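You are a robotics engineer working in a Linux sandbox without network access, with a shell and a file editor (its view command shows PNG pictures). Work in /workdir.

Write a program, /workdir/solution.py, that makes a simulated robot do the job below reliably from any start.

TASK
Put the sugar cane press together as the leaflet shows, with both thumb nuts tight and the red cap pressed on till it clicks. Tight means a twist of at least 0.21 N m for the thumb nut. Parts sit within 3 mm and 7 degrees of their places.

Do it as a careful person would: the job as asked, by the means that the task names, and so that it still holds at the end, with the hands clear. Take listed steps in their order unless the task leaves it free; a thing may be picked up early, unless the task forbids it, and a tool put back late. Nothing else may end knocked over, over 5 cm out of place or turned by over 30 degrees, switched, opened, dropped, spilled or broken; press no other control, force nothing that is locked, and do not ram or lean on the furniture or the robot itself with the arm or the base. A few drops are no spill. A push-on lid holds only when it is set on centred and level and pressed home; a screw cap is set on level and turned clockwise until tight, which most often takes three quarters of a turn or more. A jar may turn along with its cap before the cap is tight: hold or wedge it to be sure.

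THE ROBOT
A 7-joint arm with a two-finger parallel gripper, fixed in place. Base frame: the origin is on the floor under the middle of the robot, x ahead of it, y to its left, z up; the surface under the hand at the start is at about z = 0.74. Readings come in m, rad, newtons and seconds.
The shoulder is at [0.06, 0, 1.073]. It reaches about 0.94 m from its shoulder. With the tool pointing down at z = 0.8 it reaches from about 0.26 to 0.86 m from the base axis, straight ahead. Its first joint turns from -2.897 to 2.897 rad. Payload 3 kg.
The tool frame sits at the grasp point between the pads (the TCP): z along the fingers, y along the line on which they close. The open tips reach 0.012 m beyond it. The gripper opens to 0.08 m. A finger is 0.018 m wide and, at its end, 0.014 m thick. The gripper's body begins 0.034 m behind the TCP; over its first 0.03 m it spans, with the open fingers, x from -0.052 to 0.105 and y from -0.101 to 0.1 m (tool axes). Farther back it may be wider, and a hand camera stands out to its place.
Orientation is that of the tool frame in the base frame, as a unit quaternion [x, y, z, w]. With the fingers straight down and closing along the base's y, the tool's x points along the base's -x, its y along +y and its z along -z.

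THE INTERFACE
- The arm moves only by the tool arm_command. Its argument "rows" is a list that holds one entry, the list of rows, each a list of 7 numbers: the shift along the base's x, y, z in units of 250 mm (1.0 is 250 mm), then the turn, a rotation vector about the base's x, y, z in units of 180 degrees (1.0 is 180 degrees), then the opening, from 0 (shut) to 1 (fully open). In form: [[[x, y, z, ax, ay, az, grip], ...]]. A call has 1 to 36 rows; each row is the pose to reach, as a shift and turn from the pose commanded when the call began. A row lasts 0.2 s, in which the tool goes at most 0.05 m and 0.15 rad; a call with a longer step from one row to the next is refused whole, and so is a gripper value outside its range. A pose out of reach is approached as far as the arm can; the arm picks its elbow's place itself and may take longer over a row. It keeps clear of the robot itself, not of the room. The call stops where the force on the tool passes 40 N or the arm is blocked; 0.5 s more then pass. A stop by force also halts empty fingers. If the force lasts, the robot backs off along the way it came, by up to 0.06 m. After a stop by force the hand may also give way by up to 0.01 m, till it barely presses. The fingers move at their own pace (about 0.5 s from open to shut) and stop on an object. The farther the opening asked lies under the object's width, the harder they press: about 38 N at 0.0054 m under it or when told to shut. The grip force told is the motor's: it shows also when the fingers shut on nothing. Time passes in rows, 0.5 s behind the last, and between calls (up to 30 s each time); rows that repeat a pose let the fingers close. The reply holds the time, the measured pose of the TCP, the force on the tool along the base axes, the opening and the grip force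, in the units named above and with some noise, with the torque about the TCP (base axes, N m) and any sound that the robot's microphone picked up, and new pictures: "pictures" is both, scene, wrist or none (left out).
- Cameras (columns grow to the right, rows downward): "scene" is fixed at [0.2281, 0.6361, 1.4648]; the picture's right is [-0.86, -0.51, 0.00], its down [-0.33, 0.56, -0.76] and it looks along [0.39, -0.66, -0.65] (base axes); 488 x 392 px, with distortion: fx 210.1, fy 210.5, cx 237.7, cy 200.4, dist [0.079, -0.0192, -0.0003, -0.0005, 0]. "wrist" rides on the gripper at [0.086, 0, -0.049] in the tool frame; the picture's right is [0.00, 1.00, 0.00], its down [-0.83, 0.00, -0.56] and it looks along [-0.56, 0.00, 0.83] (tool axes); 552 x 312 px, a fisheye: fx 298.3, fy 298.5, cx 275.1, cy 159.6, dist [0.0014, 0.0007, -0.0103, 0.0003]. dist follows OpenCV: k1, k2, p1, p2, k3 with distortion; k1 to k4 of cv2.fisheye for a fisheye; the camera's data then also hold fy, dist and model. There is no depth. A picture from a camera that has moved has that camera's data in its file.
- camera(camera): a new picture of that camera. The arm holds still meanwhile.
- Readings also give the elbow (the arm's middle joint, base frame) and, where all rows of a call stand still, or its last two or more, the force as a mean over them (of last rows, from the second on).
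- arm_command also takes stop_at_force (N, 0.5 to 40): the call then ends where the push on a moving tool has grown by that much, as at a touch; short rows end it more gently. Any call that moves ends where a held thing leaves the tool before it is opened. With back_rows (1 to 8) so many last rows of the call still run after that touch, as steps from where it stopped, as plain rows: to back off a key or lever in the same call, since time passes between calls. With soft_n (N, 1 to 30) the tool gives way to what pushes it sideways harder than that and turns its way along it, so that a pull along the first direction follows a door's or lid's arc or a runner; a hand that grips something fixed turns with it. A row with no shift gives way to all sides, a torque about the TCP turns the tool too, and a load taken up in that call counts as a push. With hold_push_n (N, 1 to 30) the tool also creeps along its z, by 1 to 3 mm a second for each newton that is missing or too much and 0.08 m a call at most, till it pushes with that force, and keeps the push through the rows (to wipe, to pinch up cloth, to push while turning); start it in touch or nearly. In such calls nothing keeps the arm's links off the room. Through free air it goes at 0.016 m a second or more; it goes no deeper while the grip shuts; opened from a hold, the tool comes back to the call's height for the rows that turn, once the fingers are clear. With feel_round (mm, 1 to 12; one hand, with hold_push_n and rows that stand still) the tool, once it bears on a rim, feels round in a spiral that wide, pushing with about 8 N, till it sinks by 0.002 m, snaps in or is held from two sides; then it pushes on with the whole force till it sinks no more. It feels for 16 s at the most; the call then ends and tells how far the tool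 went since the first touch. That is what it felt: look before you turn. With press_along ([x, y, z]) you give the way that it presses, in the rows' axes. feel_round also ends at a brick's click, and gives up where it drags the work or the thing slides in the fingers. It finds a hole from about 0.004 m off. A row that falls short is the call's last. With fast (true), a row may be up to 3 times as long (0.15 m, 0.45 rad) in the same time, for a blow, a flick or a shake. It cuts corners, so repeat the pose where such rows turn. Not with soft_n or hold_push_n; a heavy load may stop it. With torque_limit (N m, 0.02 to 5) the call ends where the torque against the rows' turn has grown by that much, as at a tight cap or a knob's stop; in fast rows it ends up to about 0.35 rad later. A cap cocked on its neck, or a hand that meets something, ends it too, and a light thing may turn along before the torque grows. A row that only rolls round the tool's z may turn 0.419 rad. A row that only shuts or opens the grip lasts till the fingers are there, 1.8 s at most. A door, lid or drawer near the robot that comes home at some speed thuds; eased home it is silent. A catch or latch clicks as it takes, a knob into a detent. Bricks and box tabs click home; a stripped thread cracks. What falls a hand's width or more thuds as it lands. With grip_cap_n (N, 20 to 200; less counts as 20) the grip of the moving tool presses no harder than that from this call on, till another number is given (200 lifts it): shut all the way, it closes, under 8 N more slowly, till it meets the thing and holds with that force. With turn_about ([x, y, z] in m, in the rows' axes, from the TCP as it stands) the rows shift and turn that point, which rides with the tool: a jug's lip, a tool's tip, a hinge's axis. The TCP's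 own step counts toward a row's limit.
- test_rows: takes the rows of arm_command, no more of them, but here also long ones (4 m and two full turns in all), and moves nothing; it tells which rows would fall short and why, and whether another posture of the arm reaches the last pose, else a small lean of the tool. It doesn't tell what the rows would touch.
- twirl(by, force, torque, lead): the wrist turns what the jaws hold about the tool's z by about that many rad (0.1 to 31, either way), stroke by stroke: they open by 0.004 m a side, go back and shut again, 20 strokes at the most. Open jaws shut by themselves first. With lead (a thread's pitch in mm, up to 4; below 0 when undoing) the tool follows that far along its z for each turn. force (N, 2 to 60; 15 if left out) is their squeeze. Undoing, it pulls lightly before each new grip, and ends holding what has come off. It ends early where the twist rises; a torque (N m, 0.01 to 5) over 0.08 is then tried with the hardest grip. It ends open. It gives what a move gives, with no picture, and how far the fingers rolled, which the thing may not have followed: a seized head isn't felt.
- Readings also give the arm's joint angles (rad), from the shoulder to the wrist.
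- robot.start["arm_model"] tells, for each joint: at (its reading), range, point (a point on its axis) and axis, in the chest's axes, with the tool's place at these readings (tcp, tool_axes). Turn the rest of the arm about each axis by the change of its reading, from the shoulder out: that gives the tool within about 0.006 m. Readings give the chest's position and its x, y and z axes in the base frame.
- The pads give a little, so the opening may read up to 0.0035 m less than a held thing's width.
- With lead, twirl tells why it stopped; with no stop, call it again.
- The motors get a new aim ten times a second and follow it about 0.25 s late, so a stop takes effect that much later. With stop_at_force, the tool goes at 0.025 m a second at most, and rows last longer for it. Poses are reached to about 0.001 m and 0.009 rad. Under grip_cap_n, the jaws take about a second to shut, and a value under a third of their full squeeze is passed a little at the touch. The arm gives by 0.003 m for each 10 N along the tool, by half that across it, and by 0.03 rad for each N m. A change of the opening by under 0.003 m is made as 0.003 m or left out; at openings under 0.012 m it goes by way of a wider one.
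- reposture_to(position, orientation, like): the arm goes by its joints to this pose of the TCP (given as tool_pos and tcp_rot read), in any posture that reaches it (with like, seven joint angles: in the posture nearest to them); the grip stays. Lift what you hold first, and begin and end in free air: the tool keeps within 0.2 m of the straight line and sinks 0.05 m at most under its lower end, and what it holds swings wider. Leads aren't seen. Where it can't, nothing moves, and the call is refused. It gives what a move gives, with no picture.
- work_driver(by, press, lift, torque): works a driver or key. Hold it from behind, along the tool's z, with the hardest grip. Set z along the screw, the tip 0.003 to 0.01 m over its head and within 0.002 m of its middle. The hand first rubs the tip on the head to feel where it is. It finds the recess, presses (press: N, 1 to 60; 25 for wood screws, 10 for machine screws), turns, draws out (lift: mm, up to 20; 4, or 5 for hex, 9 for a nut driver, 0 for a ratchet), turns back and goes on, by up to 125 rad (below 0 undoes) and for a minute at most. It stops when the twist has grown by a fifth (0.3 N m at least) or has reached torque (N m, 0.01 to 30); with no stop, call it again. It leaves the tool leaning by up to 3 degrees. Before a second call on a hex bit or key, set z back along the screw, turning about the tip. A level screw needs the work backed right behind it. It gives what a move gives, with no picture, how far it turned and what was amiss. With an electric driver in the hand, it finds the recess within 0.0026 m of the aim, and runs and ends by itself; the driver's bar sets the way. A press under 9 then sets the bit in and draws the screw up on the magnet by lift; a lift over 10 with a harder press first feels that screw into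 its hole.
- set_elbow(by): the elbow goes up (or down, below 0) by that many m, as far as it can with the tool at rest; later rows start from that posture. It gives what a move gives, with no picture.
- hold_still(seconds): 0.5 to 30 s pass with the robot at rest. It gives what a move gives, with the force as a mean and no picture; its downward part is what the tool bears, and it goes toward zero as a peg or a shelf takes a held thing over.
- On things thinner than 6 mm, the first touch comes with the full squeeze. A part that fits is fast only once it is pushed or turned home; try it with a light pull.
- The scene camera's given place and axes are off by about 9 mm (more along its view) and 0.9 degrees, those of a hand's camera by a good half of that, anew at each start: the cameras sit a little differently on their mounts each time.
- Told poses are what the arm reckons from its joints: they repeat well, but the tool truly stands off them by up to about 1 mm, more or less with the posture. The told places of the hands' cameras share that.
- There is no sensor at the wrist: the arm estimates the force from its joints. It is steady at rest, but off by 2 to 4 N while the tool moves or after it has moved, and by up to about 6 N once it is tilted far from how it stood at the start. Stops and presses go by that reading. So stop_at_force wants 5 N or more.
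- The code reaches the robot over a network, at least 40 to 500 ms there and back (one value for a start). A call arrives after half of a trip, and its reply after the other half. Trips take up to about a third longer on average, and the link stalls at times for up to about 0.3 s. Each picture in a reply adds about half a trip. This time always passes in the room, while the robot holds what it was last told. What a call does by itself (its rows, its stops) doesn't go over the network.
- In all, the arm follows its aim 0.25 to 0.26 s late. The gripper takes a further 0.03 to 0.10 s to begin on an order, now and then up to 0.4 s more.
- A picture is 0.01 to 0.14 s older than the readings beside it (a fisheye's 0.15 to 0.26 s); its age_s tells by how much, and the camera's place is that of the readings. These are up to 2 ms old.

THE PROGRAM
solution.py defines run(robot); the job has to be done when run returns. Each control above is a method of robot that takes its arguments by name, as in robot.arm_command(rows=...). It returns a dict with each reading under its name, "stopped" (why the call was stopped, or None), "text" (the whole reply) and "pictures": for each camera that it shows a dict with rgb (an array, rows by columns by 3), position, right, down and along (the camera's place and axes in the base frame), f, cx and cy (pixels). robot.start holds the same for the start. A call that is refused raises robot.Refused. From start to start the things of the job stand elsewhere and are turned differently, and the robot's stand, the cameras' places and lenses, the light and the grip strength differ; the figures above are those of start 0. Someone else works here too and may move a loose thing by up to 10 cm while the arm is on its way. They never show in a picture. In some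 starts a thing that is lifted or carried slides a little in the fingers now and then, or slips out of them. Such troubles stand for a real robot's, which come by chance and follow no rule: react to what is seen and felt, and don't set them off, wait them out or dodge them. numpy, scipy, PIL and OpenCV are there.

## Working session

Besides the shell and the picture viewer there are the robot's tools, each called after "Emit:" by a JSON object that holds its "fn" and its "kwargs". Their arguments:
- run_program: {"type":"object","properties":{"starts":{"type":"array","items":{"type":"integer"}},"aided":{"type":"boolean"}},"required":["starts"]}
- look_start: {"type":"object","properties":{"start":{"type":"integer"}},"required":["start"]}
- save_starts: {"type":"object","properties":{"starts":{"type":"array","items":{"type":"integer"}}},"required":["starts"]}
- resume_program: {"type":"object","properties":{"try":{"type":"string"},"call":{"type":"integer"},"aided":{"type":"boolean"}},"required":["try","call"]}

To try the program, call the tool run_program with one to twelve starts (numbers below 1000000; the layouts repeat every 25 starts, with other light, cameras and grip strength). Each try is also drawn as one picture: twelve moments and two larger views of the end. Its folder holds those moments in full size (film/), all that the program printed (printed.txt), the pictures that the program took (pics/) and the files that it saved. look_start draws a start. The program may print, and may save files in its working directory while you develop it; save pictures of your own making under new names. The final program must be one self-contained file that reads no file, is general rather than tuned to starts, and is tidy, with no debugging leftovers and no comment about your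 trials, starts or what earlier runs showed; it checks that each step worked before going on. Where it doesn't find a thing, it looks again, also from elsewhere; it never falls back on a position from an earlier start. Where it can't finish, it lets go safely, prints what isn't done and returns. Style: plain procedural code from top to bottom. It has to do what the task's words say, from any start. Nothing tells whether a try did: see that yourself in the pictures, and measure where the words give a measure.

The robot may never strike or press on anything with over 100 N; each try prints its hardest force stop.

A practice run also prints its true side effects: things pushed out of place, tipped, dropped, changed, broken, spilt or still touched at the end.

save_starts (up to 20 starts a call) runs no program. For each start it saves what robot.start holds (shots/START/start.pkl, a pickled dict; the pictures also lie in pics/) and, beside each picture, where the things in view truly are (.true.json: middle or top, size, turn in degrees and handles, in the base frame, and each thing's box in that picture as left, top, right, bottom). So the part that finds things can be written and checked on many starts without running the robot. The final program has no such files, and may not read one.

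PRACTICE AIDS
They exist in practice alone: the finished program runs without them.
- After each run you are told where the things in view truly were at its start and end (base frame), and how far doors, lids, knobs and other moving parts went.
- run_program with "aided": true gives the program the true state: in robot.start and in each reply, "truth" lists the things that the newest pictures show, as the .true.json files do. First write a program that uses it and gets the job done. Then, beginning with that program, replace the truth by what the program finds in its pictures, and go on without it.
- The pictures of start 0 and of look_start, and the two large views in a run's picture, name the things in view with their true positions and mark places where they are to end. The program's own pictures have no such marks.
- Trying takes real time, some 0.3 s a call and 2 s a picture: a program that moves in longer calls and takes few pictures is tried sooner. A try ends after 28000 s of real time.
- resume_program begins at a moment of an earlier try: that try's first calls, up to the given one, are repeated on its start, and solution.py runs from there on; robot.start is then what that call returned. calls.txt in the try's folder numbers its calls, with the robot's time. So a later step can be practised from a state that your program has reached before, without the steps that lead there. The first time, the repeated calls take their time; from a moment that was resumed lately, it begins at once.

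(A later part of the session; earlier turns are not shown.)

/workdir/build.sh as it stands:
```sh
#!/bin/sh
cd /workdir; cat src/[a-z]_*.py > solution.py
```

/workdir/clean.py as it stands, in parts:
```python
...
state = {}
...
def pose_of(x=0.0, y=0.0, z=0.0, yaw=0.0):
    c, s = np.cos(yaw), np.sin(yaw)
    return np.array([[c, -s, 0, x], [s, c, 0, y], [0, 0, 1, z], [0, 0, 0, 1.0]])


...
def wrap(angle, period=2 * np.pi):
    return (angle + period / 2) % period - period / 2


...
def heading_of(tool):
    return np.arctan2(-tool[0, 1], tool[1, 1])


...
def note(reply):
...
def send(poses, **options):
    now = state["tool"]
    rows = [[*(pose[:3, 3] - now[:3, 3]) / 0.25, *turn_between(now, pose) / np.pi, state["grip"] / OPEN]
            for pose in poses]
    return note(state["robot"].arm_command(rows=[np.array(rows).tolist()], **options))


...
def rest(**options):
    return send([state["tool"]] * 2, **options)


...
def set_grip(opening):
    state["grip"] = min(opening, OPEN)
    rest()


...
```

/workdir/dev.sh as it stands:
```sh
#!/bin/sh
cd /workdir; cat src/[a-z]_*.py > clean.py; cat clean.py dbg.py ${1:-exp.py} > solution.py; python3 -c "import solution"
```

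Emit:
{"fn": "run_program", "kwargs": {"starts": [165,169,173,175,176,177,178,179,185,190,194,199]}}

```text
start 165: the program ran to its end; ended at 1224 s after 411 calls; force stops 0; side effects: none; picture: runs/047_start165/film.png
truly, at the start (base frame, m): cane press base middle [0.636, 0.05, 0.807], turned -90.0 degrees; brass bush middle [0.525, 0.253, 0.75], turned 151.0 degrees; short roller middle [0.714, 0.423, 0.798], turned 85.0 degrees; spacer sleeve middle [0.503, 0.064, 0.776], turned 159.0 degrees; gear wheel middle [0.772, 0.03, 0.752], turned -125.0 degrees; brass bush middle [0.513, 0.006, 0.75], turned -167.0 degrees; drive roller middle [0.572, 0.446, 0.811], turned -144.0 degrees; spacer sleeve middle [0.601, 0.257, 0.776], turned -174.0 degrees; gear wheel middle [0.616, -0.433, 0.752], turned -146.0 degrees; top plate middle [0.372, -0.059, 0.746], turned -138.0 degrees; crank middle [0.784, -0.173, 0.771], turned 17.0 degrees; thumb nut middle [0.743, -0.323, 0.747], turned 31.0 degrees; thumb nut middle [0.592, -0.121, 0.747], turned -114.0 degrees; spindle cap middle [0.771, -0.06, 0.748], turned -58.0 degrees
truly, at the end (base frame, m): cane press base middle [0.635, 0.05, 0.807], turned -90.0 degrees; short roller middle [0.649, 0.074, 0.82], turned 90.0 degrees; gear wheel middle [0.65, 0.026, 0.868], turned -166.0 degrees; drive roller middle [0.65, 0.026, 0.833], turned -166.0 degrees; spacer sleeve middle [0.648, -0.03, 0.806], turned 56.0 degrees; gear wheel middle [0.65, 0.074, 0.868], turned -88.0 degrees; top plate middle [0.65, 0.05, 0.848], turned -90.0 degrees; crank middle [0.608, 0.016, 0.909], turned -166.0 degrees; thumb nut middle [0.649, -0.03, 0.861], turned -94.0 degrees; thumb nut middle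 [0.649, 0.13, 0.861], turned -130.0 degrees; spindle cap middle [0.65, 0.026, 0.903], turned -99.0 degrees; cane press leaflet middle [0.939, 0.08, 0.873], turned -90.0 degrees; roller holder middle [0.75, 0.295, 0.753], turned -90.0 degrees
10 1152 check crank driv - shor - plat 0.83 cran 0.63 gear 0.93 slee - slee - bush - bush - nut 0.65 nut 0.72 gear 0.65
111 1161 located cap 0.77/0.76 d [ 0.4 -0.4] 0
112 1172 located cap 0.70/0.59 d [-0.1  0.1] 0
113 1179 gripped cap w 20.6 lean 10 0.54 F 43 at [-1.9  0.2 17.4]
114 1184 held cap 0.59 d [-0.3  0.   0.3] rot [-0.  -0.1  0. ]  
115 1191 set down cap [ 672.  -186.7    8. ] up 1.00 yaw -50 tilt 0 lean 10
116 1194 located cap 0.73/0.73 d [-0.6 -1.5] -0
117 1198 located cap 0.72/0.64 d [0.3 0.1] -0
118 1207 gripped cap w 20.9 lean 0 0.68 F 43 at [ 0.2  0.2 13.2]
119 1212 held cap 0.65 d [-0.  0.  0.] rot [-0. -0.  0.]  
120 1212 base base 0.84 d [-0.2  0.1] -0.13
  * 1216 heard snap
121 1216 down cap True from [ 23.6  -0.1 169.3] to [ 23.5   0.5 154.8] lean 0
122 1222 base base 0.82 d [0.8 0. ] 0.01
123 1222 check cap driv - shor - plat 0.65 cran 0.53 gear 0.84 slee - slee - bush - bush - nut 0.72 nut 0.61 cap 0.83 gear 0.83
The press is together.
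END 1224 cpu 60
real 2401

start 169: the program ran to its end; ended at 1128 s after 398 calls; force stops 0; side effects: none; picture: runs/047_start169/film.png
truly, at the start (base frame, m): cane press base middle [0.522, 0.017, 0.807], turned 178.0 degrees; brass bush middle [0.529, 0.364, 0.75], turned -84.0 degrees; short roller middle [0.624, 0.219, 0.798], turned -84.0 degrees; spacer sleeve middle [0.573, 0.123, 0.776], turned 176.0 degrees; gear wheel middle [0.784, -0.15, 0.752], turned 4.0 degrees; brass bush middle [0.587, 0.282, 0.75], turned -28.0 degrees; drive roller middle [0.769, 0.374, 0.811], turned 35.0 degrees; spacer sleeve middle [0.675, 0.275, 0.776], turned 32.0 degrees; gear wheel middle [0.707, -0.026, 0.752], turned 51.0 degrees; top plate middle [0.648, -0.218, 0.746], turned -113.0 degrees; crank middle [0.764, 0.093, 0.771], turned 180.0 degrees; thumb nut middle [0.786, -0.295, 0.747], turned -136.0 degrees; thumb nut middle [0.875, -0.213, 0.747], turned 46.0 degrees; spindle cap middle [0.779, -0.242, 0.748], turned -19.0 degrees
truly, at the end (base frame, m): cane press base middle [0.521, 0.017, 0.807], turned 178.0 degrees; short roller middle [0.545, 0.002, 0.82], turned 178.0 degrees; spacer sleeve middle [0.6, 0.001, 0.806], turned -79.0 degrees; gear wheel middle [0.496, 0.004, 0.868], turned 13.0 degrees; drive roller middle [0.497, 0.004, 0.833], turned 13.0 degrees; spacer sleeve middle [0.441, 0.005, 0.806], turned 150.0 degrees; gear wheel middle [0.544, 0.003, 0.868], turned -92.0 degrees; top plate middle [0.521, 0.003, 0.848], turned 178.0 degrees; crank middle [0.487, 0.045, 0.91], turned 103.0 degrees; thumb nut middle [0.601, 0.0, 0.861], turned 136.0 degrees; thumb nut middle [0.441, 0.006, 0.861], turned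 31.0 degrees; spindle cap middle [0.497, 0.004, 0.903], turned 20.0 degrees
ipped crank w 23.4 lean -0 0.73 F 27 at [-0.  -0.2 13.5]
107 1083 held crank 0.79 d [-0.2  0.   0.1] rot [ 0.  -0.   0.2]  
108 1083 base base 0.80 d [ 0.1 -0.1] 0.15
109 1088 down crank True from [ 24.4  -0.1 169.3] to [ 23.6  -0.1 139.9] lean 0
110 1094 base base 0.90 d [0.3 0.5] -0.04
111 1094 check crank driv - shor - plat 0.64 cran 0.74 gear 0.86 gear 0.83 slee - slee - bush - bush - nut - nut 0.64
112 1100 located cap 0.66/0.63 d [ 0.4 -0.6] 0
113 1104 located cap 0.68/0.60 d [-0.   0.2] 0
114 1112 gripped cap w 20.9 lean 0 0.66 F 28 at [ 0.1 -0.2 13.5]
115 1118 held cap 0.71 d [-0.1  0.  -0. ] rot [-0.  -0.5  0. ]  
116 1118 base base 0.91 d [-0.1 -0.5] -0.06
  * 1120 heard snap
117 1120 down cap True from [ 23.7  -0.1 169.3] to [ 23.7  -0.2 154.6] lean 1
118 1126 base base 0.91 d [-0.  -0.3] 0.03
119 1126 check cap driv 0.43 shor 0.69 plat 0.66 cran 0.56 gear 0.87 gear 0.75 slee - slee - bush - bush - nut 0.74 nut 0.67 cap 0.67
The press is together.
END 1128 cpu 58
real 2332

start 173: the program ran to its end; ended at 1143 s after 398 calls; force stops 0; side effects: none; picture: runs/047_start173/film.png
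truly, at the start (base frame, m): cane press base middle [0.501, 0.151, 0.807], turned -179.0 degrees; brass bush middle [0.601, 0.436, 0.75], turned -150.0 degrees; short roller middle [0.652, 0.282, 0.798], turned 61.0 degrees; spacer sleeve middle [0.671, 0.143, 0.776], turned 141.0 degrees; gear wheel middle [0.769, 0.012, 0.752], turned -64.0 degrees; brass bush middle [0.447, 0.284, 0.75], turned 148.0 degrees; drive roller middle [0.785, 0.474, 0.811], turned -25.0 degrees; spacer sleeve middle [0.583, 0.337, 0.776], turned 79.0 degrees; gear wheel middle [0.493, -0.242, 0.752], turned 92.0 degrees; top plate middle [0.583, -0.364, 0.746], turned -147.0 degrees; crank middle [0.861, -0.134, 0.771], turned -158.0 degrees; thumb nut middle [0.511, -0.006, 0.747], turned -43.0 degrees; thumb nut middle [0.902, -0.201, 0.747], turned 12.0 degrees; spindle cap middle [0.569, -0.008, 0.748], turned 92.0 degrees
truly, at the end (base frame, m): cane press base middle [0.501, 0.151, 0.807], turned -179.0 degrees; short roller middle [0.525, 0.137, 0.82], turned 1.0 degrees; spacer sleeve middle [0.421, 0.135, 0.806], turned 152.0 degrees; gear wheel middle [0.478, 0.136, 0.868], turned -74.0 degrees; drive roller middle [0.478, 0.135, 0.833], turned -164.0 degrees; spacer sleeve middle [0.582, 0.138, 0.806], turned 30.0 degrees; gear wheel middle [0.525, 0.137, 0.868], turned 92.0 degrees; top plate middle [0.502, 0.136, 0.848], turned -179.0 degrees; crank middle [0.466, 0.176, 0.91], turned 106.0 degrees; thumb nut middle [0.581, 0.139, 0.861], turned -125.0 degrees; thumb nut middle [0.421, 0.135, 0.861], turned 143.0 degrees; spindle cap middle [0.478, 0.135, 0.903], turned 114.0 degrees
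2 -0.4 14. ]
111 1097 held crank 0.73 d [-0.4  0.1  0.1] rot [0.  0.2 0.3]  
112 1097 base base 0.79 d [0.4 0.8] 0.12
113 1100 down crank True from [ 23.9  -0.6 169.6] to [ 23.1  -0.1 139.6] lean -0
114 1107 base base 0.88 d [-0.6 -0.5] -0.07
115 1107 check crank driv - shor - plat 0.51 cran 0.56 gear 0.67 gear 0.89 slee - slee - bush - bush - nut 0.65 nut 0.61
116 1112 located cap 0.65/0.63 d [1.2 0.9] 0
117 1117 located cap 0.67/0.65 d [0.  0.2] 0
118 1124 gripped cap w 20.9 lean 0 0.66 F 22 at [-0.2 -0.1 13.6]
119 1130 held cap 0.63 d [-0.5  0.   0.3] rot [-0.   0.1  0. ]  
120 1130 base base 0.82 d [0.2 0.6] -0.10
  * 1135 heard snap
  * joints [-1.  -0.1  1.4  2.6  0.2  0.6 -1.6]
121 1135 down cap True from [ 24.2  -0.1 169.5] to [ 23.3  -0.5 153.9] lean 0
122 1140 base base 0.82 d [-0.4 -0.2] -0.12
123 1140 check cap driv 0.44 shor 0.51 plat 0.55 cran 0.68 gear 0.75 gear 0.81 slee - slee - bush - bush - nut 0.64 cap 0.52 nut 0.74
The press is together.
END 1143 cpu 50
real 2373

start 175: the program ran to its end; ended at 1124 s after 426 calls; force stops 0; side effects: none; picture: runs/047_start175/film.png
truly, at the start (base frame, m): cane press base middle [0.635, -0.002, 0.807], turned -85.0 degrees; brass bush middle [0.574, 0.178, 0.75], turned 131.0 degrees; short roller middle [0.811, 0.32, 0.761], turned 112.0 degrees; spacer sleeve middle [0.514, 0.196, 0.776], turned 125.0 degrees; gear wheel middle [0.471, -0.23, 0.752], turned 119.0 degrees; brass bush middle [0.499, 0.314, 0.75], turned 110.0 degrees; drive roller middle [0.715, 0.439, 0.811], turned -159.0 degrees; spacer sleeve middle [0.546, 0.355, 0.776], turned -108.0 degrees; gear wheel middle [0.766, -0.23, 0.752], turned 83.0 degrees; top plate middle [0.668, -0.238, 0.746],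 turned -79.0 degrees; crank middle [0.782, -0.074, 0.771], turned -134.0 degrees; thumb nut middle [0.483, -0.079, 0.747], turned 144.0 degrees; thumb nut middle [0.526, -0.372, 0.747], turned 39.0 degrees; spindle cap middle [0.727, -0.413, 0.748], turned 29.0 degrees
truly, at the end (base frame, m): cane press base middle [0.635, -0.002, 0.807], turned -85.0 degrees; short roller middle [0.646, 0.023, 0.82], turned 5.0 degrees; spacer sleeve middle [0.642, 0.078, 0.806], turned 120.0 degrees; gear wheel middle [0.647, 0.023, 0.868], turned -176.0 degrees; drive roller middle [0.651, -0.025, 0.833], turned -161.0 degrees; spacer sleeve middle [0.655, -0.08, 0.806], turned 116.0 degrees; gear wheel middle [0.651, -0.025, 0.868], turned 110.0 degrees; top plate middle [0.649, 0.0, 0.848], turned -85.0 degrees; crank middle [0.61, -0.038, 0.909], turned -161.0 degrees; thumb nut middle [0.643, 0.079, 0.861], turned 146.0 degrees; thumb nut middle [0.655, -0.081, 0.861], turned -19.0 degrees; spindle cap middle [0.651, -0.025, 0.903], turned 74.0 degrees; cane press leaflet middle [0.939, 0.03, 0.873], turned -90.0 degrees; roller holder middle [0.716, 0.244, 0.753], turned -67.0 degrees
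074 gripped crank w 23.0 lean 0 0.77 F 37 at [-0.6 -0.5 14.2]
117 1079 held crank 0.75 d [-0.3  0.1  0.1] rot [0.  0.6 0.4]  
118 1079 base base 0.73 d [-0.  -0.8] 0.02
119 1084 down crank True from [ 23.7  -0.3 168.6] to [ 23.5   0.1 140.4] lean 0
120 1089 base base 0.77 d [-0.4  0.6] 0.02
121 1089 check crank driv - shor - plat 0.56 cran 0.40 gear 0.81 gear 0.59 slee - slee - bush - bush - nut 0.69 nut 0.41
122 1099 located cap 0.66/0.68 d [-0.2 -0.2] 0
123 1102 located cap 0.56/0.61 d [ 0.1 -0.6] 0
124 1108 gripped cap w 21.0 lean 0 0.56 F 37 at [ 0.2  0.  13.6]
125 1113 held cap 0.65 d [-0.  -0.  -0.1] rot [-0.  -0.1 -0. ]  
126 1113 base base 0.74 d [-0.2 -0.4] -0.01
  * 1116 heard snap
127 1116 down cap True from [ 23.8  -0.2 168.9] to [ 24.    0.4 155.3] lean 0
128 1122 base base 0.65 d [ 0.  -0.1] 0.11
129 1122 check cap driv - shor - plat 0.72 cran 0.32 gear 0.77 gear 0.69 slee - slee - bush - bush - nut 0.62 nut 0.45 cap 0.78
The press is together.
END 1124 cpu 68
real 2313

start 176: the program ran to its end; ended at 1118 s after 439 calls; force stops 0; side effects: none; picture: runs/047_start176/film.png
truly, at the start (base frame, m): cane press base middle [0.452, 0.397, 0.807], turned -162.0 degrees; brass bush middle [0.633, 0.566, 0.75], turned 89.0 degrees; short roller middle [0.326, 0.566, 0.798], turned -54.0 degrees; spacer sleeve middle [0.24, 0.592, 0.776], turned 157.0 degrees; gear wheel middle [0.661, 0.257, 0.752], turned -169.0 degrees; brass bush middle [0.299, 0.717, 0.75], turned -2.0 degrees; drive roller middle [0.581, 0.523, 0.811], turned -8.0 degrees; spacer sleeve middle [0.489, 0.61, 0.776], turned -58.0 degrees; gear wheel middle [0.77, 0.094, 0.752], turned -152.0 degrees; top plate middle [0.606, 0.164, 0.746], turned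 -25.0 degrees; crank middle [0.765, 0.396, 0.771], turned 24.0 degrees; thumb nut middle [0.646, 0.437, 0.747], turned -98.0 degrees; thumb nut middle [0.765, 0.217, 0.747], turned -29.0 degrees; spindle cap middle [0.767, 0.294, 0.748], turned 110.0 degrees
truly, at the end (base frame, m): cane press base middle [0.451, 0.397, 0.807], turned -162.0 degrees; short roller middle [0.478, 0.391, 0.82], turned 18.0 degrees; spacer sleeve middle [0.531, 0.408, 0.806], turned 85.0 degrees; gear wheel middle [0.478, 0.391, 0.868], turned -162.0 degrees; drive roller middle [0.433, 0.376, 0.833], turned -57.0 degrees; spacer sleeve middle [0.379, 0.36, 0.806], turned -10.0 degrees; gear wheel middle [0.432, 0.377, 0.868], turned -147.0 degrees; top plate middle [0.456, 0.384, 0.848], turned -162.0 degrees; crank middle [0.41, 0.412, 0.909], turned 123.0 degrees; thumb nut middle [0.532, 0.409, 0.861], turned 122.0 degrees; thumb nut middle [0.379, 0.359, 0.861], turned 34.0 degrees; spindle cap middle [0.433, 0.377, 0.903], turned -146.0 degrees; roller holder middle [0.428, 0.704, 0.753], turned -45.0 degrees
ld crank 0.61 d [ 0.2  0.  -0.2] rot [0.  1.3 0. ]  
125 1077 base base 0.83 d [ 0.5 -0.2] 0.07
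126 1081 down crank True from [ 24.2  -0.3 168.8] to [ 23.7  -0.7 139.7] lean -0
127 1086 base base 0.78 d [0.4 0.3] -0.10
128 1086 check crank driv - shor - plat 0.44 cran 0.65 gear 0.85 gear 0.61 slee - slee - bush - bush - nut - nut 0.53
129 1091 located cap 0.62/0.62 d [ 0.4 -0.1] 0
130 1095 located cap 0.66/0.59 d [-0.3  0.3] 0
131 1102 gripped cap w 21.1 lean 0 0.67 F 30 at [-0.7 -0.  13.8]
132 1107 held cap 0.73 d [-0.1  0.  -0. ] rot [ 0.  -0.4 -0. ]  
133 1107 base base 0.75 d [-0.4  0.1] 0.07
134 1110 down cap True from [ 24.   -0.3 169.4] to [ 23.9   0.  156. ] lean 0
  * 1111 heard snap
135 1111 down cap True from [ 23.9   0.  156. ] to [ 23.6  -0.2 154.8] lean 0
136 1116 base base 0.78 d [-0.1 -0.4] -0.04
137 1116 check cap driv - shor - plat 0.65 cran 0.56 gear 0.79 gear 0.64 slee - slee - bush - bush - nut - cap 0.67 nut 0.54
The press is together.
END 1118 cpu 131
real 2413

start 177: the program ran to its end; ended at 1118 s after 388 calls; force stops 0; side effects: none; picture: runs/047_start177/film.png
truly, at the start (base frame, m): cane press base middle [0.646, 0.185, 0.807], turned -97.0 degrees; brass bush middle [0.77, 0.259, 0.75], turned -174.0 degrees; short roller middle [0.441, 0.545, 0.798], turned 118.0 degrees; spacer sleeve middle [0.672, 0.394, 0.776], turned -37.0 degrees; gear wheel middle [0.714, 0.001, 0.752], turned -55.0 degrees; brass bush middle [0.568, 0.545, 0.75], turned -70.0 degrees; drive roller middle [0.483, 0.173, 0.811], turned -43.0 degrees; spacer sleeve middle [0.602, 0.348, 0.776], turned -72.0 degrees; gear wheel middle [0.584, -0.11, 0.752], turned 34.0 degrees; top plate middle [0.704, -0.243, 0.746], turned 8.0 degrees; crank middle [0.774, 0.121, 0.771], turned 88.0 degrees; thumb nut middle [0.676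, -0.076, 0.747], turned -178.0 degrees; thumb nut middle [0.41, -0.106, 0.747], turned -163.0 degrees; spindle cap middle [0.506, -0.047, 0.748], turned -75.0 degrees
truly, at the end (base frame, m): cane press base middle [0.645, 0.185, 0.807], turned -96.0 degrees; short roller middle [0.662, 0.208, 0.82], turned 83.0 degrees; spacer sleeve middle [0.65, 0.104, 0.806], turned -44.0 degrees; gear wheel middle [0.656, 0.16, 0.868], turned -80.0 degrees; drive roller middle [0.656, 0.16, 0.833], turned 9.0 degrees; gear wheel middle [0.662, 0.208, 0.868], turned 84.0 degrees; top plate middle [0.659, 0.184, 0.848], turned 84.0 degrees; crank middle [0.614, 0.153, 0.909], turned -171.0 degrees; thumb nut middle [0.649, 0.104, 0.861], turned 140.0 degrees; thumb nut middle [0.668, 0.263, 0.861], turned -167.0 degrees; spindle cap middle [0.656, 0.16, 0.903], turned -71.0 degrees; cane press leaflet middle [0.939, 0.18, 0.873], turned -90.0 degrees; roller holder middle [0.75, 0.395, 0.753], turned -90.0 degrees
2 1066 gripped crank w 23.1 lean -0 0.70 F 39 at [-0.2  0.7 14. ]
103 1072 held crank 0.70 d [-0.4 -0.   0.2] rot [-0.   0.3 -0.3]  
104 1072 base base 0.79 d [-0.5 -0.7] 0.02
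105 1077 down crank True from [ 24.1   0.3 168.6] to [ 23.8   0.8 139.8] lean 0
106 1082 base base 0.83 d [-0.4  0. ] 0.12
107 1082 check crank driv - shor - plat 0.63 cran 0.56 gear 0.62 gear 0.58 slee - slee - bush - bush - nut 0.59 nut -
108 1092 located cap 0.63/0.66 d [-0.6  0.2] 0
109 1095 located cap 0.64/0.59 d [-0.4 -0.4] 0
110 1102 gripped cap w 21.1 lean 0 0.44 F 39 at [-0.   0.2 14. ]
111 1107 held cap 0.46 d [-0.5  0.   0.4] rot [-0.   0.3  0. ]  
112 1107 base base 0.77 d [0.5 0. ] -0.01
  * 1111 heard snap
113 1111 down cap True from [ 24.1  -0.4 169.1] to [ 23.7  -0.1 155.1] lean 0
114 1116 base base 0.79 d [0.4 0.6] 0.11
115 1116 check cap driv - shor - plat 0.68 cran 0.65 gear 0.85 gear 0.73 slee - slee - bush - bush - nut 0.54 nut 0.62 cap 0.68
The press is together.
END 1118 cpu 76
real 2430

start 178: the program ran to its end; ended at 972 s after 354 calls; force stops 0; side effects: none; picture: runs/047_start178/film.png
truly, at the start (base frame, m): cane press base middle [0.636, 0.15, 0.807], turned -90.0 degrees; brass bush middle [0.518, 0.221, 0.75], turned -133.0 degrees; short roller middle [0.769, 0.233, 0.798], turned -174.0 degrees; spacer sleeve middle [0.596, 0.482, 0.776], turned -78.0 degrees; gear wheel middle [0.697, -0.27, 0.752], turned 156.0 degrees; brass bush middle [0.661, 0.397, 0.75], turned -7.0 degrees; drive roller middle [0.543, 0.36, 0.811], turned -136.0 degrees; spacer sleeve middle [0.472, 0.391, 0.776], turned 172.0 degrees; gear wheel middle [0.441, 0.185, 0.752], turned -77.0 degrees; top plate middle [0.518, -0.055, 0.746], turned -16.0 degrees; crank middle [0.783, -0.072, 0.771], turned -58.0 degrees; thumb nut middle [0.661, -0.08, 0.747], turned -24.0 degrees; thumb nut middle [0.552, -0.185, 0.747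], turned -147.0 degrees; spindle cap middle [0.739, -0.174, 0.748], turned 178.0 degrees; roller holder middle [0.75, 0.395, 0.753], turned -90.0 degrees
truly, at the end (base frame, m): cane press base middle [0.635, 0.15, 0.807], turned -90.0 degrees; short roller middle [0.649, 0.174, 0.82], turned 90.0 degrees; spacer sleeve middle [0.648, 0.07, 0.806], turned -117.0 degrees; gear wheel middle [0.649, 0.126, 0.868], turned -165.0 degrees; drive roller middle [0.649, 0.126, 0.833], turned -75.0 degrees; gear wheel middle [0.649, 0.173, 0.868], turned -90.0 degrees; top plate middle [0.649, 0.15, 0.848], turned 90.0 degrees; crank middle [0.608, 0.115, 0.91], turned -165.0 degrees; thumb nut middle [0.649, 0.07, 0.861], turned 36.0 degrees; thumb nut middle [0.649, 0.23, 0.861], turned -128.0 degrees; spindle cap middle [0.649, 0.126, 0.903], turned -163.0 degrees; cane press leaflet middle [0.93, 0.237, 0.873], turned -92.0 degrees; roller holder middle [0.75, 0.395, 0.753], turned -90.0 degrees
.4]
97 925 held crank 0.77 d [-0.3  0.1  0.3] rot [0.  1.  0.8]  
98 925 base base 0.70 d [-0.1  0.5] 0.07
99 928 down crank True from [ 23.9  -0.5 169.1] to [ 23.3   0.  140.1] lean -0
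100 934 base base 0.76 d [0.2 0.3] -0.07
101 934 check crank driv - shor - plat 0.47 cran 0.53 gear 0.82 gear 0.57 slee - slee - bush - bush - nut 0.47 nut 0.66
102 943 located cap 0.77/0.76 d [0.2 0.2] 0
103 946 located cap 0.71/0.59 d [ 0.1 -0.1] 0
104 954 gripped cap w 21.3 lean -0 0.61 F 23 at [-0.2 -0.1 13. ]
105 959 held cap 0.70 d [-0.8  0.   0.5] rot [ 0.  -0.7 -0. ]  
106 959 base base 0.68 d [-0.5 -0.6] 0.04
107 963 down cap True from [ 23.8   0.2 168.9] to [ 23.7   0.5 156.1] lean -1
  * 964 heard snap
108 964 down cap True from [ 23.7   0.5 156.1] to [ 23.8   0.4 153.2] lean -1
109 970 base base 0.72 d [0.2 0.3] -0.07
110 970 check cap driv - shor - plat 0.64 cran 0.39 gear 0.84 gear 0.72 slee - slee - bush - bush - nut 0.44 nut 0.56 cap 0.87
The press is together.
END 972 cpu 75
real 2105

start 179: the program ran to its end; ended at 1124 s after 425 calls; force stops 0; side effects: none; picture: runs/047_start179/film.png
truly, at the start (base frame, m): cane press base middle [0.549, 0.076, 0.807], turned -115.0 degrees; brass bush middle [0.721, 0.065, 0.75], turned 95.0 degrees; short roller middle [0.787, 0.171, 0.798], turned -121.0 degrees; spacer sleeve middle [0.548, 0.28, 0.776], turned -155.0 degrees; gear wheel middle [0.646, -0.134, 0.752], turned -169.0 degrees; brass bush middle [0.773, 0.072, 0.75], turned 104.0 degrees; drive roller middle [0.478, 0.268, 0.811], turned 56.0 degrees; spacer sleeve middle [0.712, 0.404, 0.776], turned 24.0 degrees; gear wheel middle [0.739, -0.014, 0.752], turned 159.0 degrees; top plate middle [0.538, -0.251, 0.746], turned 67.0 degrees; crank middle [0.758, -0.223, 0.771], turned -152.0 degrees; thumb nut middle [0.733, -0.401, 0.747], turned 158.0 degrees; thumb nut middle [0.908, -0.218, 0.747],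 turned -74.0 degrees; spindle cap middle [0.748, -0.088, 0.748], turned 33.0 degrees
truly, at the end (base frame, m): cane press base middle [0.548, 0.076, 0.807], turned -116.0 degrees; short roller middle [0.571, 0.092, 0.82], turned -115.0 degrees; gear wheel middle [0.571, 0.092, 0.868], turned -116.0 degrees; drive roller middle [0.551, 0.048, 0.833], turned 80.0 degrees; spacer sleeve middle [0.526, -0.002, 0.806], turned -51.0 degrees; gear wheel middle [0.551, 0.049, 0.868], turned 170.0 degrees; top plate middle [0.561, 0.07, 0.848], turned 65.0 degrees; crank middle [0.509, 0.056, 0.91], turned 170.0 degrees; thumb nut middle [0.596, 0.142, 0.861], turned 132.0 degrees; thumb nut middle [0.526, -0.002, 0.861], turned -103.0 degrees; spindle cap middle [0.551, 0.048, 0.903], turned 37.0 degrees; roller holder middle [0.75, 0.295, 0.753], turned -90.0 degrees; cane press leaflet middle [0.937, 0.086, 0.873], turned -88.0 degrees
7 gripped crank w 23.5 lean -0 0.72 F 42 at [ 0.4 -0.4 13.6]
116 1082 held crank 0.80 d [-0.3  0.   0.1] rot [0.  0.1 0.9]  
117 1082 base base 0.79 d [ 0.4 -0.1] 0.15
118 1085 down crank True from [ 23.9  -0.4 169.3] to [ 23.3   0.3 139.9] lean -0
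119 1091 base base 0.82 d [0.1 0.3] 0.03
120 1091 check crank driv - shor - plat 0.66 cran 0.51 gear 0.65 gear 0.86 slee - slee - bush - bush - nut 0.70 nut 0.55
121 1098 located cap 0.70/0.70 d [-0.3 -0.1] 0
122 1102 located cap 0.70/0.64 d [ 0.2 -0.2] 0
123 1109 gripped cap w 21.1 lean -0 0.66 F 42 at [-0.1 -0.1 13.6]
124 1114 held cap 0.75 d [-0.4  0.   0.2] rot [-0.  -0.1 -0. ]  
125 1114 base base 0.82 d [-0.2  0.2] -0.01
  * 1117 heard snap
126 1117 down cap True from [ 23.8   0.3 169.1] to [ 23.8   0.8 154.7] lean -0
127 1122 base base 0.76 d [-0.2 -0.4] 0.11
128 1122 check cap driv - shor - plat 0.67 cran 0.32 gear 0.72 gear 0.75 slee - slee - bush - bush - nut 0.65 nut 0.58 cap 0.83
The press is together.
END 1124 cpu 83
real 2395

start 185: the program ran to its end; ended at 997 s after 397 calls; force stops 0; side effects: none; picture: runs/047_start185/film.png
truly, at the start (base frame, m): cane press base middle [0.48, -0.343, 0.807], turned 123.0 degrees; brass bush middle [0.532, -0.135, 0.75], turned 96.0 degrees; short roller middle [0.798, -0.102, 0.798], turned 113.0 degrees; spacer sleeve middle [0.65, -0.253, 0.776], turned -105.0 degrees; gear wheel middle [0.2, -0.614, 0.752], turned 82.0 degrees; brass bush middle [0.628, -0.446, 0.75], turned -90.0 degrees; drive roller middle [0.596, -0.196, 0.811], turned -73.0 degrees; spacer sleeve middle [0.48, -0.117, 0.776], turned 112.0 degrees; gear wheel middle [0.305, -0.716, 0.752], turned 147.0 degrees; top plate middle [0.32, -0.494, 0.746], turned 175.0 degrees; crank middle [0.418, -0.799, 0.771], turned -24.0 degrees; thumb nut middle [0.562, -0.515, 0.747], turned -154.0 degrees; thumb nut middle [0.475, -0.676, 0.747], turned 167.0 degrees; spindle cap middle [0.401, -0.681, 0.748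], turned -138.0 degrees
truly, at the end (base frame, m): cane press base middle [0.479, -0.343, 0.807], turned 123.0 degrees; short roller middle [0.479, -0.371, 0.82], turned 33.0 degrees; spacer sleeve middle [0.423, -0.284, 0.806], turned -22.0 degrees; gear wheel middle [0.479, -0.371, 0.868], turned 32.0 degrees; drive roller middle [0.453, -0.331, 0.833], turned -132.0 degrees; spacer sleeve middle [0.51, -0.417, 0.806], turned 54.0 degrees; gear wheel middle [0.454, -0.331, 0.868], turned 138.0 degrees; top plate middle [0.467, -0.351, 0.848], turned 123.0 degrees; crank middle [0.482, -0.299, 0.909], turned 48.0 degrees; thumb nut middle [0.511, -0.418, 0.861], turned 65.0 degrees; thumb nut middle [0.424, -0.283, 0.861], turned -155.0 degrees; spindle cap middle [0.454, -0.331, 0.903], turned -75.0 degrees; roller holder middle [0.774, -0.286, 0.753], turned -135.0 degrees; cane press leaflet middle [0.748, -0.587, 0.873], turned -134.0 degrees
110 955 held crank 0.72 d [-0.  0.  0.] rot [ 0.   0.6 -0. ]  
111 955 base base 0.85 d [-0.  -0.3] 0.08
112 959 down crank True from [ 24.3  -0.1 169.6] to [ 23.5  -0.3 140.2] lean -0
113 964 base base 0.88 d [ 0.  -0.3] -0.03
114 964 check crank driv - shor - plat 0.63 cran 0.69 gear 0.85 gear 0.78 slee - slee - bush - bush - nut - nut 0.75
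115 969 located cap 0.64/0.64 d [ 0.6 -0.7] 0
116 972 located cap 0.63/0.63 d [0.4 0.1] 0
117 982 gripped cap w 21.1 lean -0 0.66 F 38 at [-0.2 -0.1 13.6]
118 986 held cap 0.70 d [-0.  0.  0.] rot [ 0.  -0.3 -0. ]  
119 986 base base 0.86 d [0.  0.5] 0.10
120 989 down cap True from [ 24.3  -0.1 169.3] to [ 23.3  -0.2 155.9] lean -0
  * 990 heard snap
121 990 down cap True from [ 23.3  -0.2 155.9] to [ 23.1  -0.  155. ] lean 0
122 995 base base 0.84 d [ 0.7 -0.2] -0.02
123 995 check cap driv 0.57 shor 0.55 plat 0.68 cran 0.64 gear 0.81 gear 0.81 slee - slee - bush - bush - nut 0.69 nut 0.76 cap 0.64
The press is together.
END 997 cpu 48
real 2093

start 190: the program ran to its end; ended at 1134 s after 400 calls; force stops 0; side effects: none; picture: runs/047_start190/film.png
truly, at the start (base frame, m): cane press base middle [0.636, 0.05, 0.807], turned -90.0 degrees; brass bush middle [0.526, 0.252, 0.75], turned 151.0 degrees; short roller middle [0.714, 0.423, 0.798], turned 85.0 degrees; spacer sleeve middle [0.503, 0.064, 0.776], turned 159.0 degrees; gear wheel middle [0.772, 0.03, 0.752], turned -125.0 degrees; brass bush middle [0.513, 0.006, 0.75], turned -167.0 degrees; drive roller middle [0.572, 0.446, 0.811], turned -144.0 degrees; spacer sleeve middle [0.601, 0.257, 0.776], turned -174.0 degrees; gear wheel middle [0.616, -0.433, 0.752], turned -146.0 degrees; top plate middle [0.372, -0.059, 0.746], turned -138.0 degrees; crank middle [0.784, -0.173, 0.771], turned 17.0 degrees; thumb nut middle [0.743, -0.324, 0.747], turned 31.0 degrees; thumb nut middle [0.592, -0.121, 0.747], turned -114.0 degrees; spindle cap middle [0.771, -0.06, 0.748], turned -59.0 degrees
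truly, at the end (base frame, m): cane press base middle [0.635, 0.05, 0.807], turned -90.0 degrees; short roller middle [0.649, 0.074, 0.82], turned 91.0 degrees; spacer sleeve middle [0.648, 0.131, 0.806], turned -162.0 degrees; gear wheel middle [0.649, 0.026, 0.868], turned -164.0 degrees; drive roller middle [0.649, 0.026, 0.833], turned -164.0 degrees; spacer sleeve middle [0.649, -0.03, 0.806], turned 56.0 degrees; gear wheel middle [0.649, 0.074, 0.868], turned -89.0 degrees; top plate middle [0.65, 0.05, 0.848], turned -90.0 degrees; crank middle [0.609, 0.014, 0.91], turned -163.0 degrees; thumb nut middle [0.65, -0.03, 0.861], turned -92.0 degrees; thumb nut middle [0.649, 0.13, 0.861], turned -126.0 degrees; spindle cap middle [0.649, 0.026, 0.903], turned -108.0 degrees; cane press leaflet middle [0.939, 0.08, 0.873], turned -90.0 degrees; roller holder middle [0.75, 0.295, 0.753], turned -90.0 degrees
4 check crank shor - plat 0.72 cran 0.55 gear 0.85 gear 0.68 slee - slee - bush - bush - nut 0.67 nut 0.49 driv -
112 1072 located cap 0.72/0.73 d [0.4 0.1] 0
113 1083 located cap 0.72/0.65 d [-0. -0.] 0
114 1090 gripped cap w 20.8 lean 10 0.69 F 25 at [-2.2 -0.1 18.5]
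115 1095 held cap 0.79 d [-0.5  0.   0.3] rot [ 0.   0.2 -0. ]  
116 1101 set down cap [ 672.6 -189.1    8. ] up 1.00 yaw -50 tilt 0 lean 10
117 1104 located cap 0.81/0.80 d [0.3 0.5] -0
118 1108 located cap 0.73/0.61 d [ 0.1 -0.2] -0
119 1117 gripped cap w 21.1 lean -0 0.65 F 25 at [-0.3 -0.  13.4]
120 1122 held cap 0.70 d [-0.1  0.  -0. ] rot [ 0.  -0.1 -0. ]  
121 1122 base base 0.80 d [-0.3 -0.3] -0.01
  * 1126 heard snap
122 1126 down cap True from [ 23.7   0.3 168.7] to [ 23.9   0.6 154.9] lean -1
123 1132 base base 0.83 d [-0.2  0.5] 0.07
124 1132 check cap shor - plat 0.77 cran 0.42 gear 0.83 gear 0.78 slee - slee - bush - bush - nut 0.68 nut 0.69 cap 0.73 driv -
The press is together.
END 1134 cpu 93
real 2328

start 194: the program ran to its end; ended at 1008 s after 389 calls; force stops 0; side effects: none; picture: runs/047_start194/film.png
truly, at the start (base frame, m): cane press base middle [0.522, 0.017, 0.807], turned 178.0 degrees; brass bush middle [0.529, 0.364, 0.75], turned -84.0 degrees; short roller middle [0.624, 0.219, 0.798], turned -84.0 degrees; spacer sleeve middle [0.573, 0.123, 0.776], turned 176.0 degrees; gear wheel middle [0.784, -0.15, 0.752], turned 4.0 degrees; brass bush middle [0.587, 0.282, 0.75], turned -28.0 degrees; drive roller middle [0.769, 0.374, 0.811], turned 35.0 degrees; spacer sleeve middle [0.675, 0.276, 0.776], turned 32.0 degrees; gear wheel middle [0.707, -0.026, 0.752], turned 51.0 degrees; top plate middle [0.648, -0.218, 0.746], turned -113.0 degrees; crank middle [0.764, 0.093, 0.771], turned 180.0 degrees; thumb nut middle [0.786, -0.295, 0.747], turned -136.0 degrees; thumb nut middle [0.875, -0.213, 0.747], turned 46.0 degrees; spindle cap middle [0.78, -0.241, 0.748], turned -19.0 degrees
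truly, at the end (base frame, m): cane press base middle [0.521, 0.017, 0.807], turned 178.0 degrees; short roller middle [0.545, 0.003, 0.82], turned -92.0 degrees; spacer sleeve middle [0.6, 0.0, 0.806], turned -86.0 degrees; gear wheel middle [0.497, 0.004, 0.868], turned 13.0 degrees; drive roller middle [0.497, 0.004, 0.833], turned 13.0 degrees; spacer sleeve middle [0.44, 0.006, 0.806], turned 151.0 degrees; gear wheel middle [0.545, 0.002, 0.868], turned -93.0 degrees; top plate middle [0.522, 0.003, 0.848], turned 178.0 degrees; crank middle [0.488, 0.045, 0.91], turned 103.0 degrees; thumb nut middle [0.601, 0.001, 0.861], turned 140.0 degrees; thumb nut middle [0.441, 0.006, 0.861], turned 32.0 degrees; spindle cap middle [0.497, 0.004, 0.903], turned 20.0 degrees
0
106 958 gripped crank w 23.1 lean -0 0.74 F 37 at [ 0.2 -0.1 13. ]
107 964 held crank 0.78 d [-0.3 -0.   0.2] rot [0.  0.7 0.3]  
108 964 base base 0.84 d [ 0.3 -0.1] -0.08
109 968 down crank True from [ 23.8   0.1 168.8] to [ 22.8  -0.8 139.8] lean -0
110 973 base base 0.78 d [0.7 0. ] -0.01
111 973 check crank driv - shor - plat 0.46 cran 0.56 gear 0.85 gear 0.68 slee - slee - bush - bush - nut 0.57 nut -
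112 979 located cap 0.71/0.71 d [-0.3 -0.4] 0
113 983 located cap 0.66/0.53 d [0.5 0.1] 0
114 993 gripped cap w 20.9 lean 0 0.48 F 36 at [-0.2 -0.2 13.7]
115 998 held cap 0.59 d [-0.5  0.   0.2] rot [ 0.  -0.4  0. ]  
116 998 base base 0.90 d [-0.2  0. ] -0.02
  * 1001 heard snap
117 1001 down cap True from [ 23.7  -0.3 168.5] to [ 23.8  -0.4 154.9] lean 0
118 1006 base base 0.78 d [ 0.  -0.1] -0.02
119 1006 check cap driv 0.64 shor 0.67 plat 0.54 cran 0.51 gear 0.74 gear 0.69 slee - slee - bush - bush - nut 0.54 nut 0.62 cap 0.71
The press is together.
END 1008 cpu 75
real 2173

start 199: the program ran to its end; ended at 1397 s after 464 calls; force stops 0; side effects: none; picture: runs/047_start199/film.png
truly, at the start (base frame, m): cane press base middle [0.672, 0.001, 0.807], turned -33.0 degrees; brass bush middle [0.578, 0.174, 0.75], turned -126.0 degrees; short roller middle [0.45, 0.244, 0.798], turned 138.0 degrees; spacer sleeve middle [0.493, 0.171, 0.776], turned 38.0 degrees; gear wheel middle [0.477, -0.226, 0.752], turned 49.0 degrees; brass bush middle [0.452, 0.377, 0.75], turned 101.0 degrees; drive roller middle [0.642, 0.204, 0.761], turned 99.0 degrees; spacer sleeve middle [0.437, 0.041, 0.776], turned 45.0 degrees; gear wheel middle [0.666, -0.332, 0.752], turned -49.0 degrees; top plate middle [0.575, -0.255, 0.746], turned -90.0 degrees; crank middle [0.739, -0.213, 0.771], turned 68.0 degrees; thumb nut middle [0.761, -0.363, 0.747], turned 144.0 degrees; thumb nut middle [0.69, -0.456, 0.747], turned 164.0 degrees; spindle cap middle [0.871, -0.248, 0.748], turned -63.0 degrees
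truly, at the end (base frame, m): cane press base middle [0.671, 0.001, 0.807], turned -33.0 degrees; short roller middle [0.658, 0.026, 0.82], turned 57.0 degrees; spacer sleeve middle [0.745, -0.031, 0.806], turned -46.0 degrees; gear wheel middle [0.659, 0.026, 0.868], turned 146.0 degrees; drive roller middle [0.699, 0.0, 0.833], turned 72.0 degrees; spacer sleeve middle [0.612, 0.056, 0.806], turned 112.0 degrees; gear wheel middle [0.698, -0.001, 0.868], turned -108.0 degrees; top plate middle [0.678, 0.013, 0.848], turned 147.0 degrees; crank middle [0.685, -0.041, 0.91], turned -109.0 degrees; thumb nut middle [0.746, -0.031, 0.861], turned 95.0 degrees; thumb nut middle [0.612, 0.056, 0.861], turned 67.0 degrees; spindle cap middle [0.699, 0.0, 0.903], turned 34.0 degrees; cane press leaflet middle [0.942, 0.049, 0.873], turned -91.0 degrees; roller holder middle [0.762, 0.239, 0.753], turned -80.0 degrees
ush - bush - nut - nut 0.60 gear 0.86
121 1342 located cap 0.80/0.80 d [-0.1  0.2] 0
122 1347 located cap 0.66/0.61 d [1.  0.4] 0
123 1354 gripped cap w 21.2 lean -25 0.64 F 22 at [ 4.3  0.  17.5]
124 1358 held cap 0.69 d [-0.4 -0.   0.2] rot [ 0.  -0.8 -0. ]  
125 1364 set down cap [ 661.9 -265.1    8. ] up 1.00 yaw 10 tilt 0 lean -25
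126 1368 located cap 0.63/0.66 d [ 0.2 -1.1] -0
127 1371 located cap 0.66/0.65 d [0.6 0.3] 0
128 1378 gripped cap w 21.1 lean 0 0.48 F 22 at [-0.4  0.1 14.2]
129 1384 held cap 0.51 d [-0.6 -0.1  0.6] rot [-0.   1.1  0. ]  
130 1384 base base 0.74 d [-0.2  0.5] -0.04
131 1389 down cap True from [ 24.3  -0.1 169. ] to [ 23.7   0.4 155.7] lean 0
  * 1390 heard snap
132 1390 down cap True from [ 23.7   0.4 155.7] to [ 23.9   0.4 154.6] lean 0
133 1395 base base 0.84 d [0.  0.7] 0.10
134 1395 check cap driv - shor - plat 0.74 cran 0.64 gear 0.77 slee - slee - bush - bush - nut 0.62 nut 0.69 cap 0.63 gear 0.82
The press is together.
END 1397 cpu 73
real 2910
```

```bash
cd /workdir && ./build.sh; for d in runs/047_*; do echo "$(basename $d | cut -c10-): F$(grep -o 'gripped nut.* F [0-9]*' $d/printed.txt | tail -1 | awk '{print $NF}') $(grep -E '^  twirl|twist at' $d/printed.txt | awk '/twist/{printf "!"; next} {printf "%.1f ", $2}')"; done; grep -E "short |Setback|\* force" runs/047_*/printed.txt | grep -v roller | cut -c15-200
```

```text
165: F44 9.0 9.0 9.0 9.0 !1.8 !0.0 !1.6 !0.0 1.2 !0.4 9.0 9.0 9.0 9.0 !1.9 !1.0 !0.0 
169: F27 9.0 9.0 9.0 9.0 !2.0 1.2 2.0 !3.6 1.2 !0.3 9.0 9.0 9.0 9.0 !2.1 1.2 !0.0 
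173: F22 9.0 9.0 9.0 9.0 !1.9 1.2 !0.4 9.0 9.0 9.0 9.0 !4.1 1.2 !0.4 
175: F37 9.0 9.0 9.0 9.0 !2.0 1.2 !0.3 9.0 9.0 9.0 9.0 !2.0 1.2 !0.4 
176: F30 9.0 9.0 9.0 9.0 !1.8 1.2 !0.4 9.0 9.0 9.0 9.0 !1.5 1.2 !0.0 
177: F39 9.0 9.0 9.0 9.0 !1.9 1.2 2.0 !0.0 !1.0 !1.0 !0.0 1.2 !0.3 9.0 9.0 9.0 9.0 !2.0 1.2 !0.0 
178: F23 9.0 9.0 9.0 9.0 !2.1 1.2 !0.3 9.0 9.0 9.0 9.0 !2.1 1.2 !0.8 
179: F43 9.0 9.0 9.0 9.0 !1.9 1.2 !0.4 9.0 9.0 9.0 9.0 !1.7 1.2 2.0 !1.5 1.2 !0.4 
185: F38 9.0 9.0 9.0 9.0 !1.7 !1.0 !0.0 9.0 9.0 9.0 9.0 !1.9 1.2 !0.5 
190: F25 9.0 9.0 9.0 9.0 !1.8 1.2 !0.9 9.0 9.0 9.0 9.0 !1.9 1.2 !0.4 
194: F36 9.0 9.0 9.0 9.0 !2.0 1.2 !0.4 9.0 9.0 9.0 9.0 !2.0 1.2 !0.4 
199: F22 9.0 9.0 9.0 9.0 !1.5 1.2 2.0 4.6 !0.0 1.2 !0.3 9.0 9.0 9.0 9.0 9.0 !2.1 1.2 2.0 !4.7 1.2 !0.3 
165/printed.txt:Setback: the gear is not where it was
173/printed.txt:Setback: the nut is not where it was
176/printed.txt:  * short 653 at [532.1 342.3 194.1] goal [380.  360.  168.2] head 149 168 [ 0.   0.3  0.6  2.1 -0.3  0.8 -1.8]
176/printed.txt:Setback: a move fell short (stopped in row 14: the held thing left the tool; the commanded pose is now the measured one)
190/printed.txt:  * short 231 at [659.  108.3 274.3] goal [650.   24.2 172.4] head 109 105 [-0.2  0.2  0.4  1.9 -0.1  1.  -1.6]
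190/printed.txt:Setback: a move fell short (stopped in row 17: the held thing left the tool; the commanded pose is now the measured one)
199/printed.txt:  * short 1159 at [ 478.  -226.2  154.4] goal [658.9  24.2 183.3] head 29 128 [-0.4  0.1 -0.1  2.5  0.   0.6 -1. ]
199/printed.txt:Setback: a move fell short (stopped in row 4: the held thing left the tool; the commanded pose is now the measured one)
199/printed.txt:  * short 1205 at [ 477.7 -224.6  205.1] goal [658.4  25.1 183.2] head -53 137 [-0.1 -0.  -0.4  2.5 -0.   0.7  0.5]
199/printed.txt:Setback: a move fell short (stopped in row 7: the held thing left the tool; the commanded pose is now the measured one)
```

```bash
cd /workdir && grep twirl runs/047_start173/calls.txt | tr '\n' ';'; cat > exp_torque.py <<'E'
def experiment(robot):
    start = robot.start
    state.update({"robot": robot, "grip": 0.044, "held": None, "clicked": False, "blocked": []})
    note(start)
    home = state["tool"]
    def scan(tag, angles):
        out = []
        for a in angles:
            goal = home @ pose_of(yaw=a)
            r = send([goal, goal, goal])
            out.append(f"{-wrap(heading_of(state['tool']) - heading_of(home)):.2f}:{r['torque'][2]:.2f}")
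        print(tag, f"F {r['grasp_force']:.0f} w {state['width']*1000:.1f}", " ".join(out))
    scan("open ccw", -0.03 * np.arange(1, 7))
    scan("open cw", -0.18 + 0.03 * np.arange(1, 7))
    set_grip(0); rest()
    scan("shut ccw", -0.025 * np.arange(1, 17))
    scan("shut cw", -0.4 + 0.04 * np.arange(1, 23))
    set_grip(0.044)
E
./dev.sh exp_torque.py
```

```text
214 486.1 s twirl;217 527.0 s twirl;220 559.4 s twirl;224 600.0 s twirl;227 624.5 s twirl;230 634.7 s twirl;233 649.8 s twirl;272 747.6 s twirl;275 789.3 s twirl;279 832.5 s twirl;283 866.9 s twirl;288 925.6 s twirl;292 937.2 s twirl;296 953.7 s twirl;
```

Emit:
{"fn": "resume_program", "kwargs": {"try": "047_start173", "call": 233}}

```text
start 173: the program ran to its end; ended at 725 s after 53 calls; force stops 0; side effects: none; picture: runs/048_start173/film.png
truly, at the start (base frame, m): cane press base middle [0.501, 0.151, 0.807], turned -179.0 degrees; brass bush middle [0.601, 0.436, 0.75], turned -150.0 degrees; short roller middle [0.652, 0.282, 0.798], turned 61.0 degrees; spacer sleeve middle [0.671, 0.143, 0.776], turned 141.0 degrees; gear wheel middle [0.769, 0.012, 0.752], turned -64.0 degrees; brass bush middle [0.447, 0.284, 0.75], turned 148.0 degrees; drive roller middle [0.785, 0.474, 0.811], turned -25.0 degrees; spacer sleeve middle [0.583, 0.337, 0.776], turned 79.0 degrees; gear wheel middle [0.493, -0.242, 0.752], turned 92.0 degrees; top plate middle [0.583, -0.364, 0.746], turned -147.0 degrees; crank middle [0.861, -0.134, 0.771], turned -158.0 degrees; thumb nut middle [0.511, -0.006, 0.747], turned -43.0 degrees; thumb nut middle [0.902, -0.201, 0.747], turned 12.0 degrees; spindle cap middle [0.569, -0.008, 0.748], turned 92.0 degrees
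truly, at the end (base frame, m): cane press base middle [0.501, 0.151, 0.807], turned -179.0 degrees; short roller middle [0.525, 0.137, 0.82], turned 1.0 degrees; spacer sleeve middle [0.421, 0.135, 0.806], turned 152.0 degrees; gear wheel middle [0.769, 0.012, 0.752], turned -64.0 degrees; drive roller middle [0.478, 0.136, 0.833], turned -164.0 degrees; spacer sleeve middle [0.582, 0.138, 0.806], turned 30.0 degrees; gear wheel middle [0.493, -0.242, 0.752], turned 92.0 degrees; top plate middle [0.502, 0.136, 0.848], turned -179.0 degrees; crank middle [0.861, -0.134, 0.771], turned -158.0 degrees; thumb nut middle [0.582, 0.139, 0.861], turned -122.0 degrees; thumb nut middle [0.902, -0.201, 0.747], turned 12.0 degrees; spindle cap middle [0.569, -0.008, 0.748], turned 92.0 degrees; roller holder middle [0.75, 0.345, 0.753], turned -90.0 degrees; cane press leaflet middle [0.942, 0.123, 0.873], turned -90.0 degrees
  * stop 650 the twist at the wrist rose to the torque asked for [580.1 139.9 134.3]
  twirl 0.367 F 0.0 
open ccw F 0 w 45.6 -0.03:0.10 -0.06:0.16 -0.10:0.25 -0.11:0.38 -0.15:0.27 -0.18:0.43
open cw F 0 w 45.6 -0.16:0.25 -0.12:0.39 -0.09:0.16 -0.06:0.25 -0.03:0.23 0.00:0.09
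shut ccw F 22 w 28.5 -0.02:0.03 -0.05:0.14 -0.07:0.03 -0.09:0.03 -0.13:0.10 -0.15:0.00 -0.18:0.17 -0.20:0.12 -0.23:0.19 -0.25:0.22 -0.27:0.28 -0.30:0.07 -0.33:0.13 -0.34:0.14 -0.38:0.25 -0.40:0.17
shut cw F 22 w 28.5 -0.36:0.27 -0.32:0.30 -0.28:0.37 -0.24:0.27 -0.20:0.35 -0.16:0.55 -0.12:0.43 -0.08:0.35 -0.04:0.30 -0.00:0.44 0.04:0.52 0.08:0.41 0.12:0.27 0.16:0.28 0.20:0.26 0.24:0.35 0.28:0.16 0.33:0.11 0.36:0.17 0.39:0.22 0.44:0.34 0.48:0.38
END 725 cpu 1
real 1183
```

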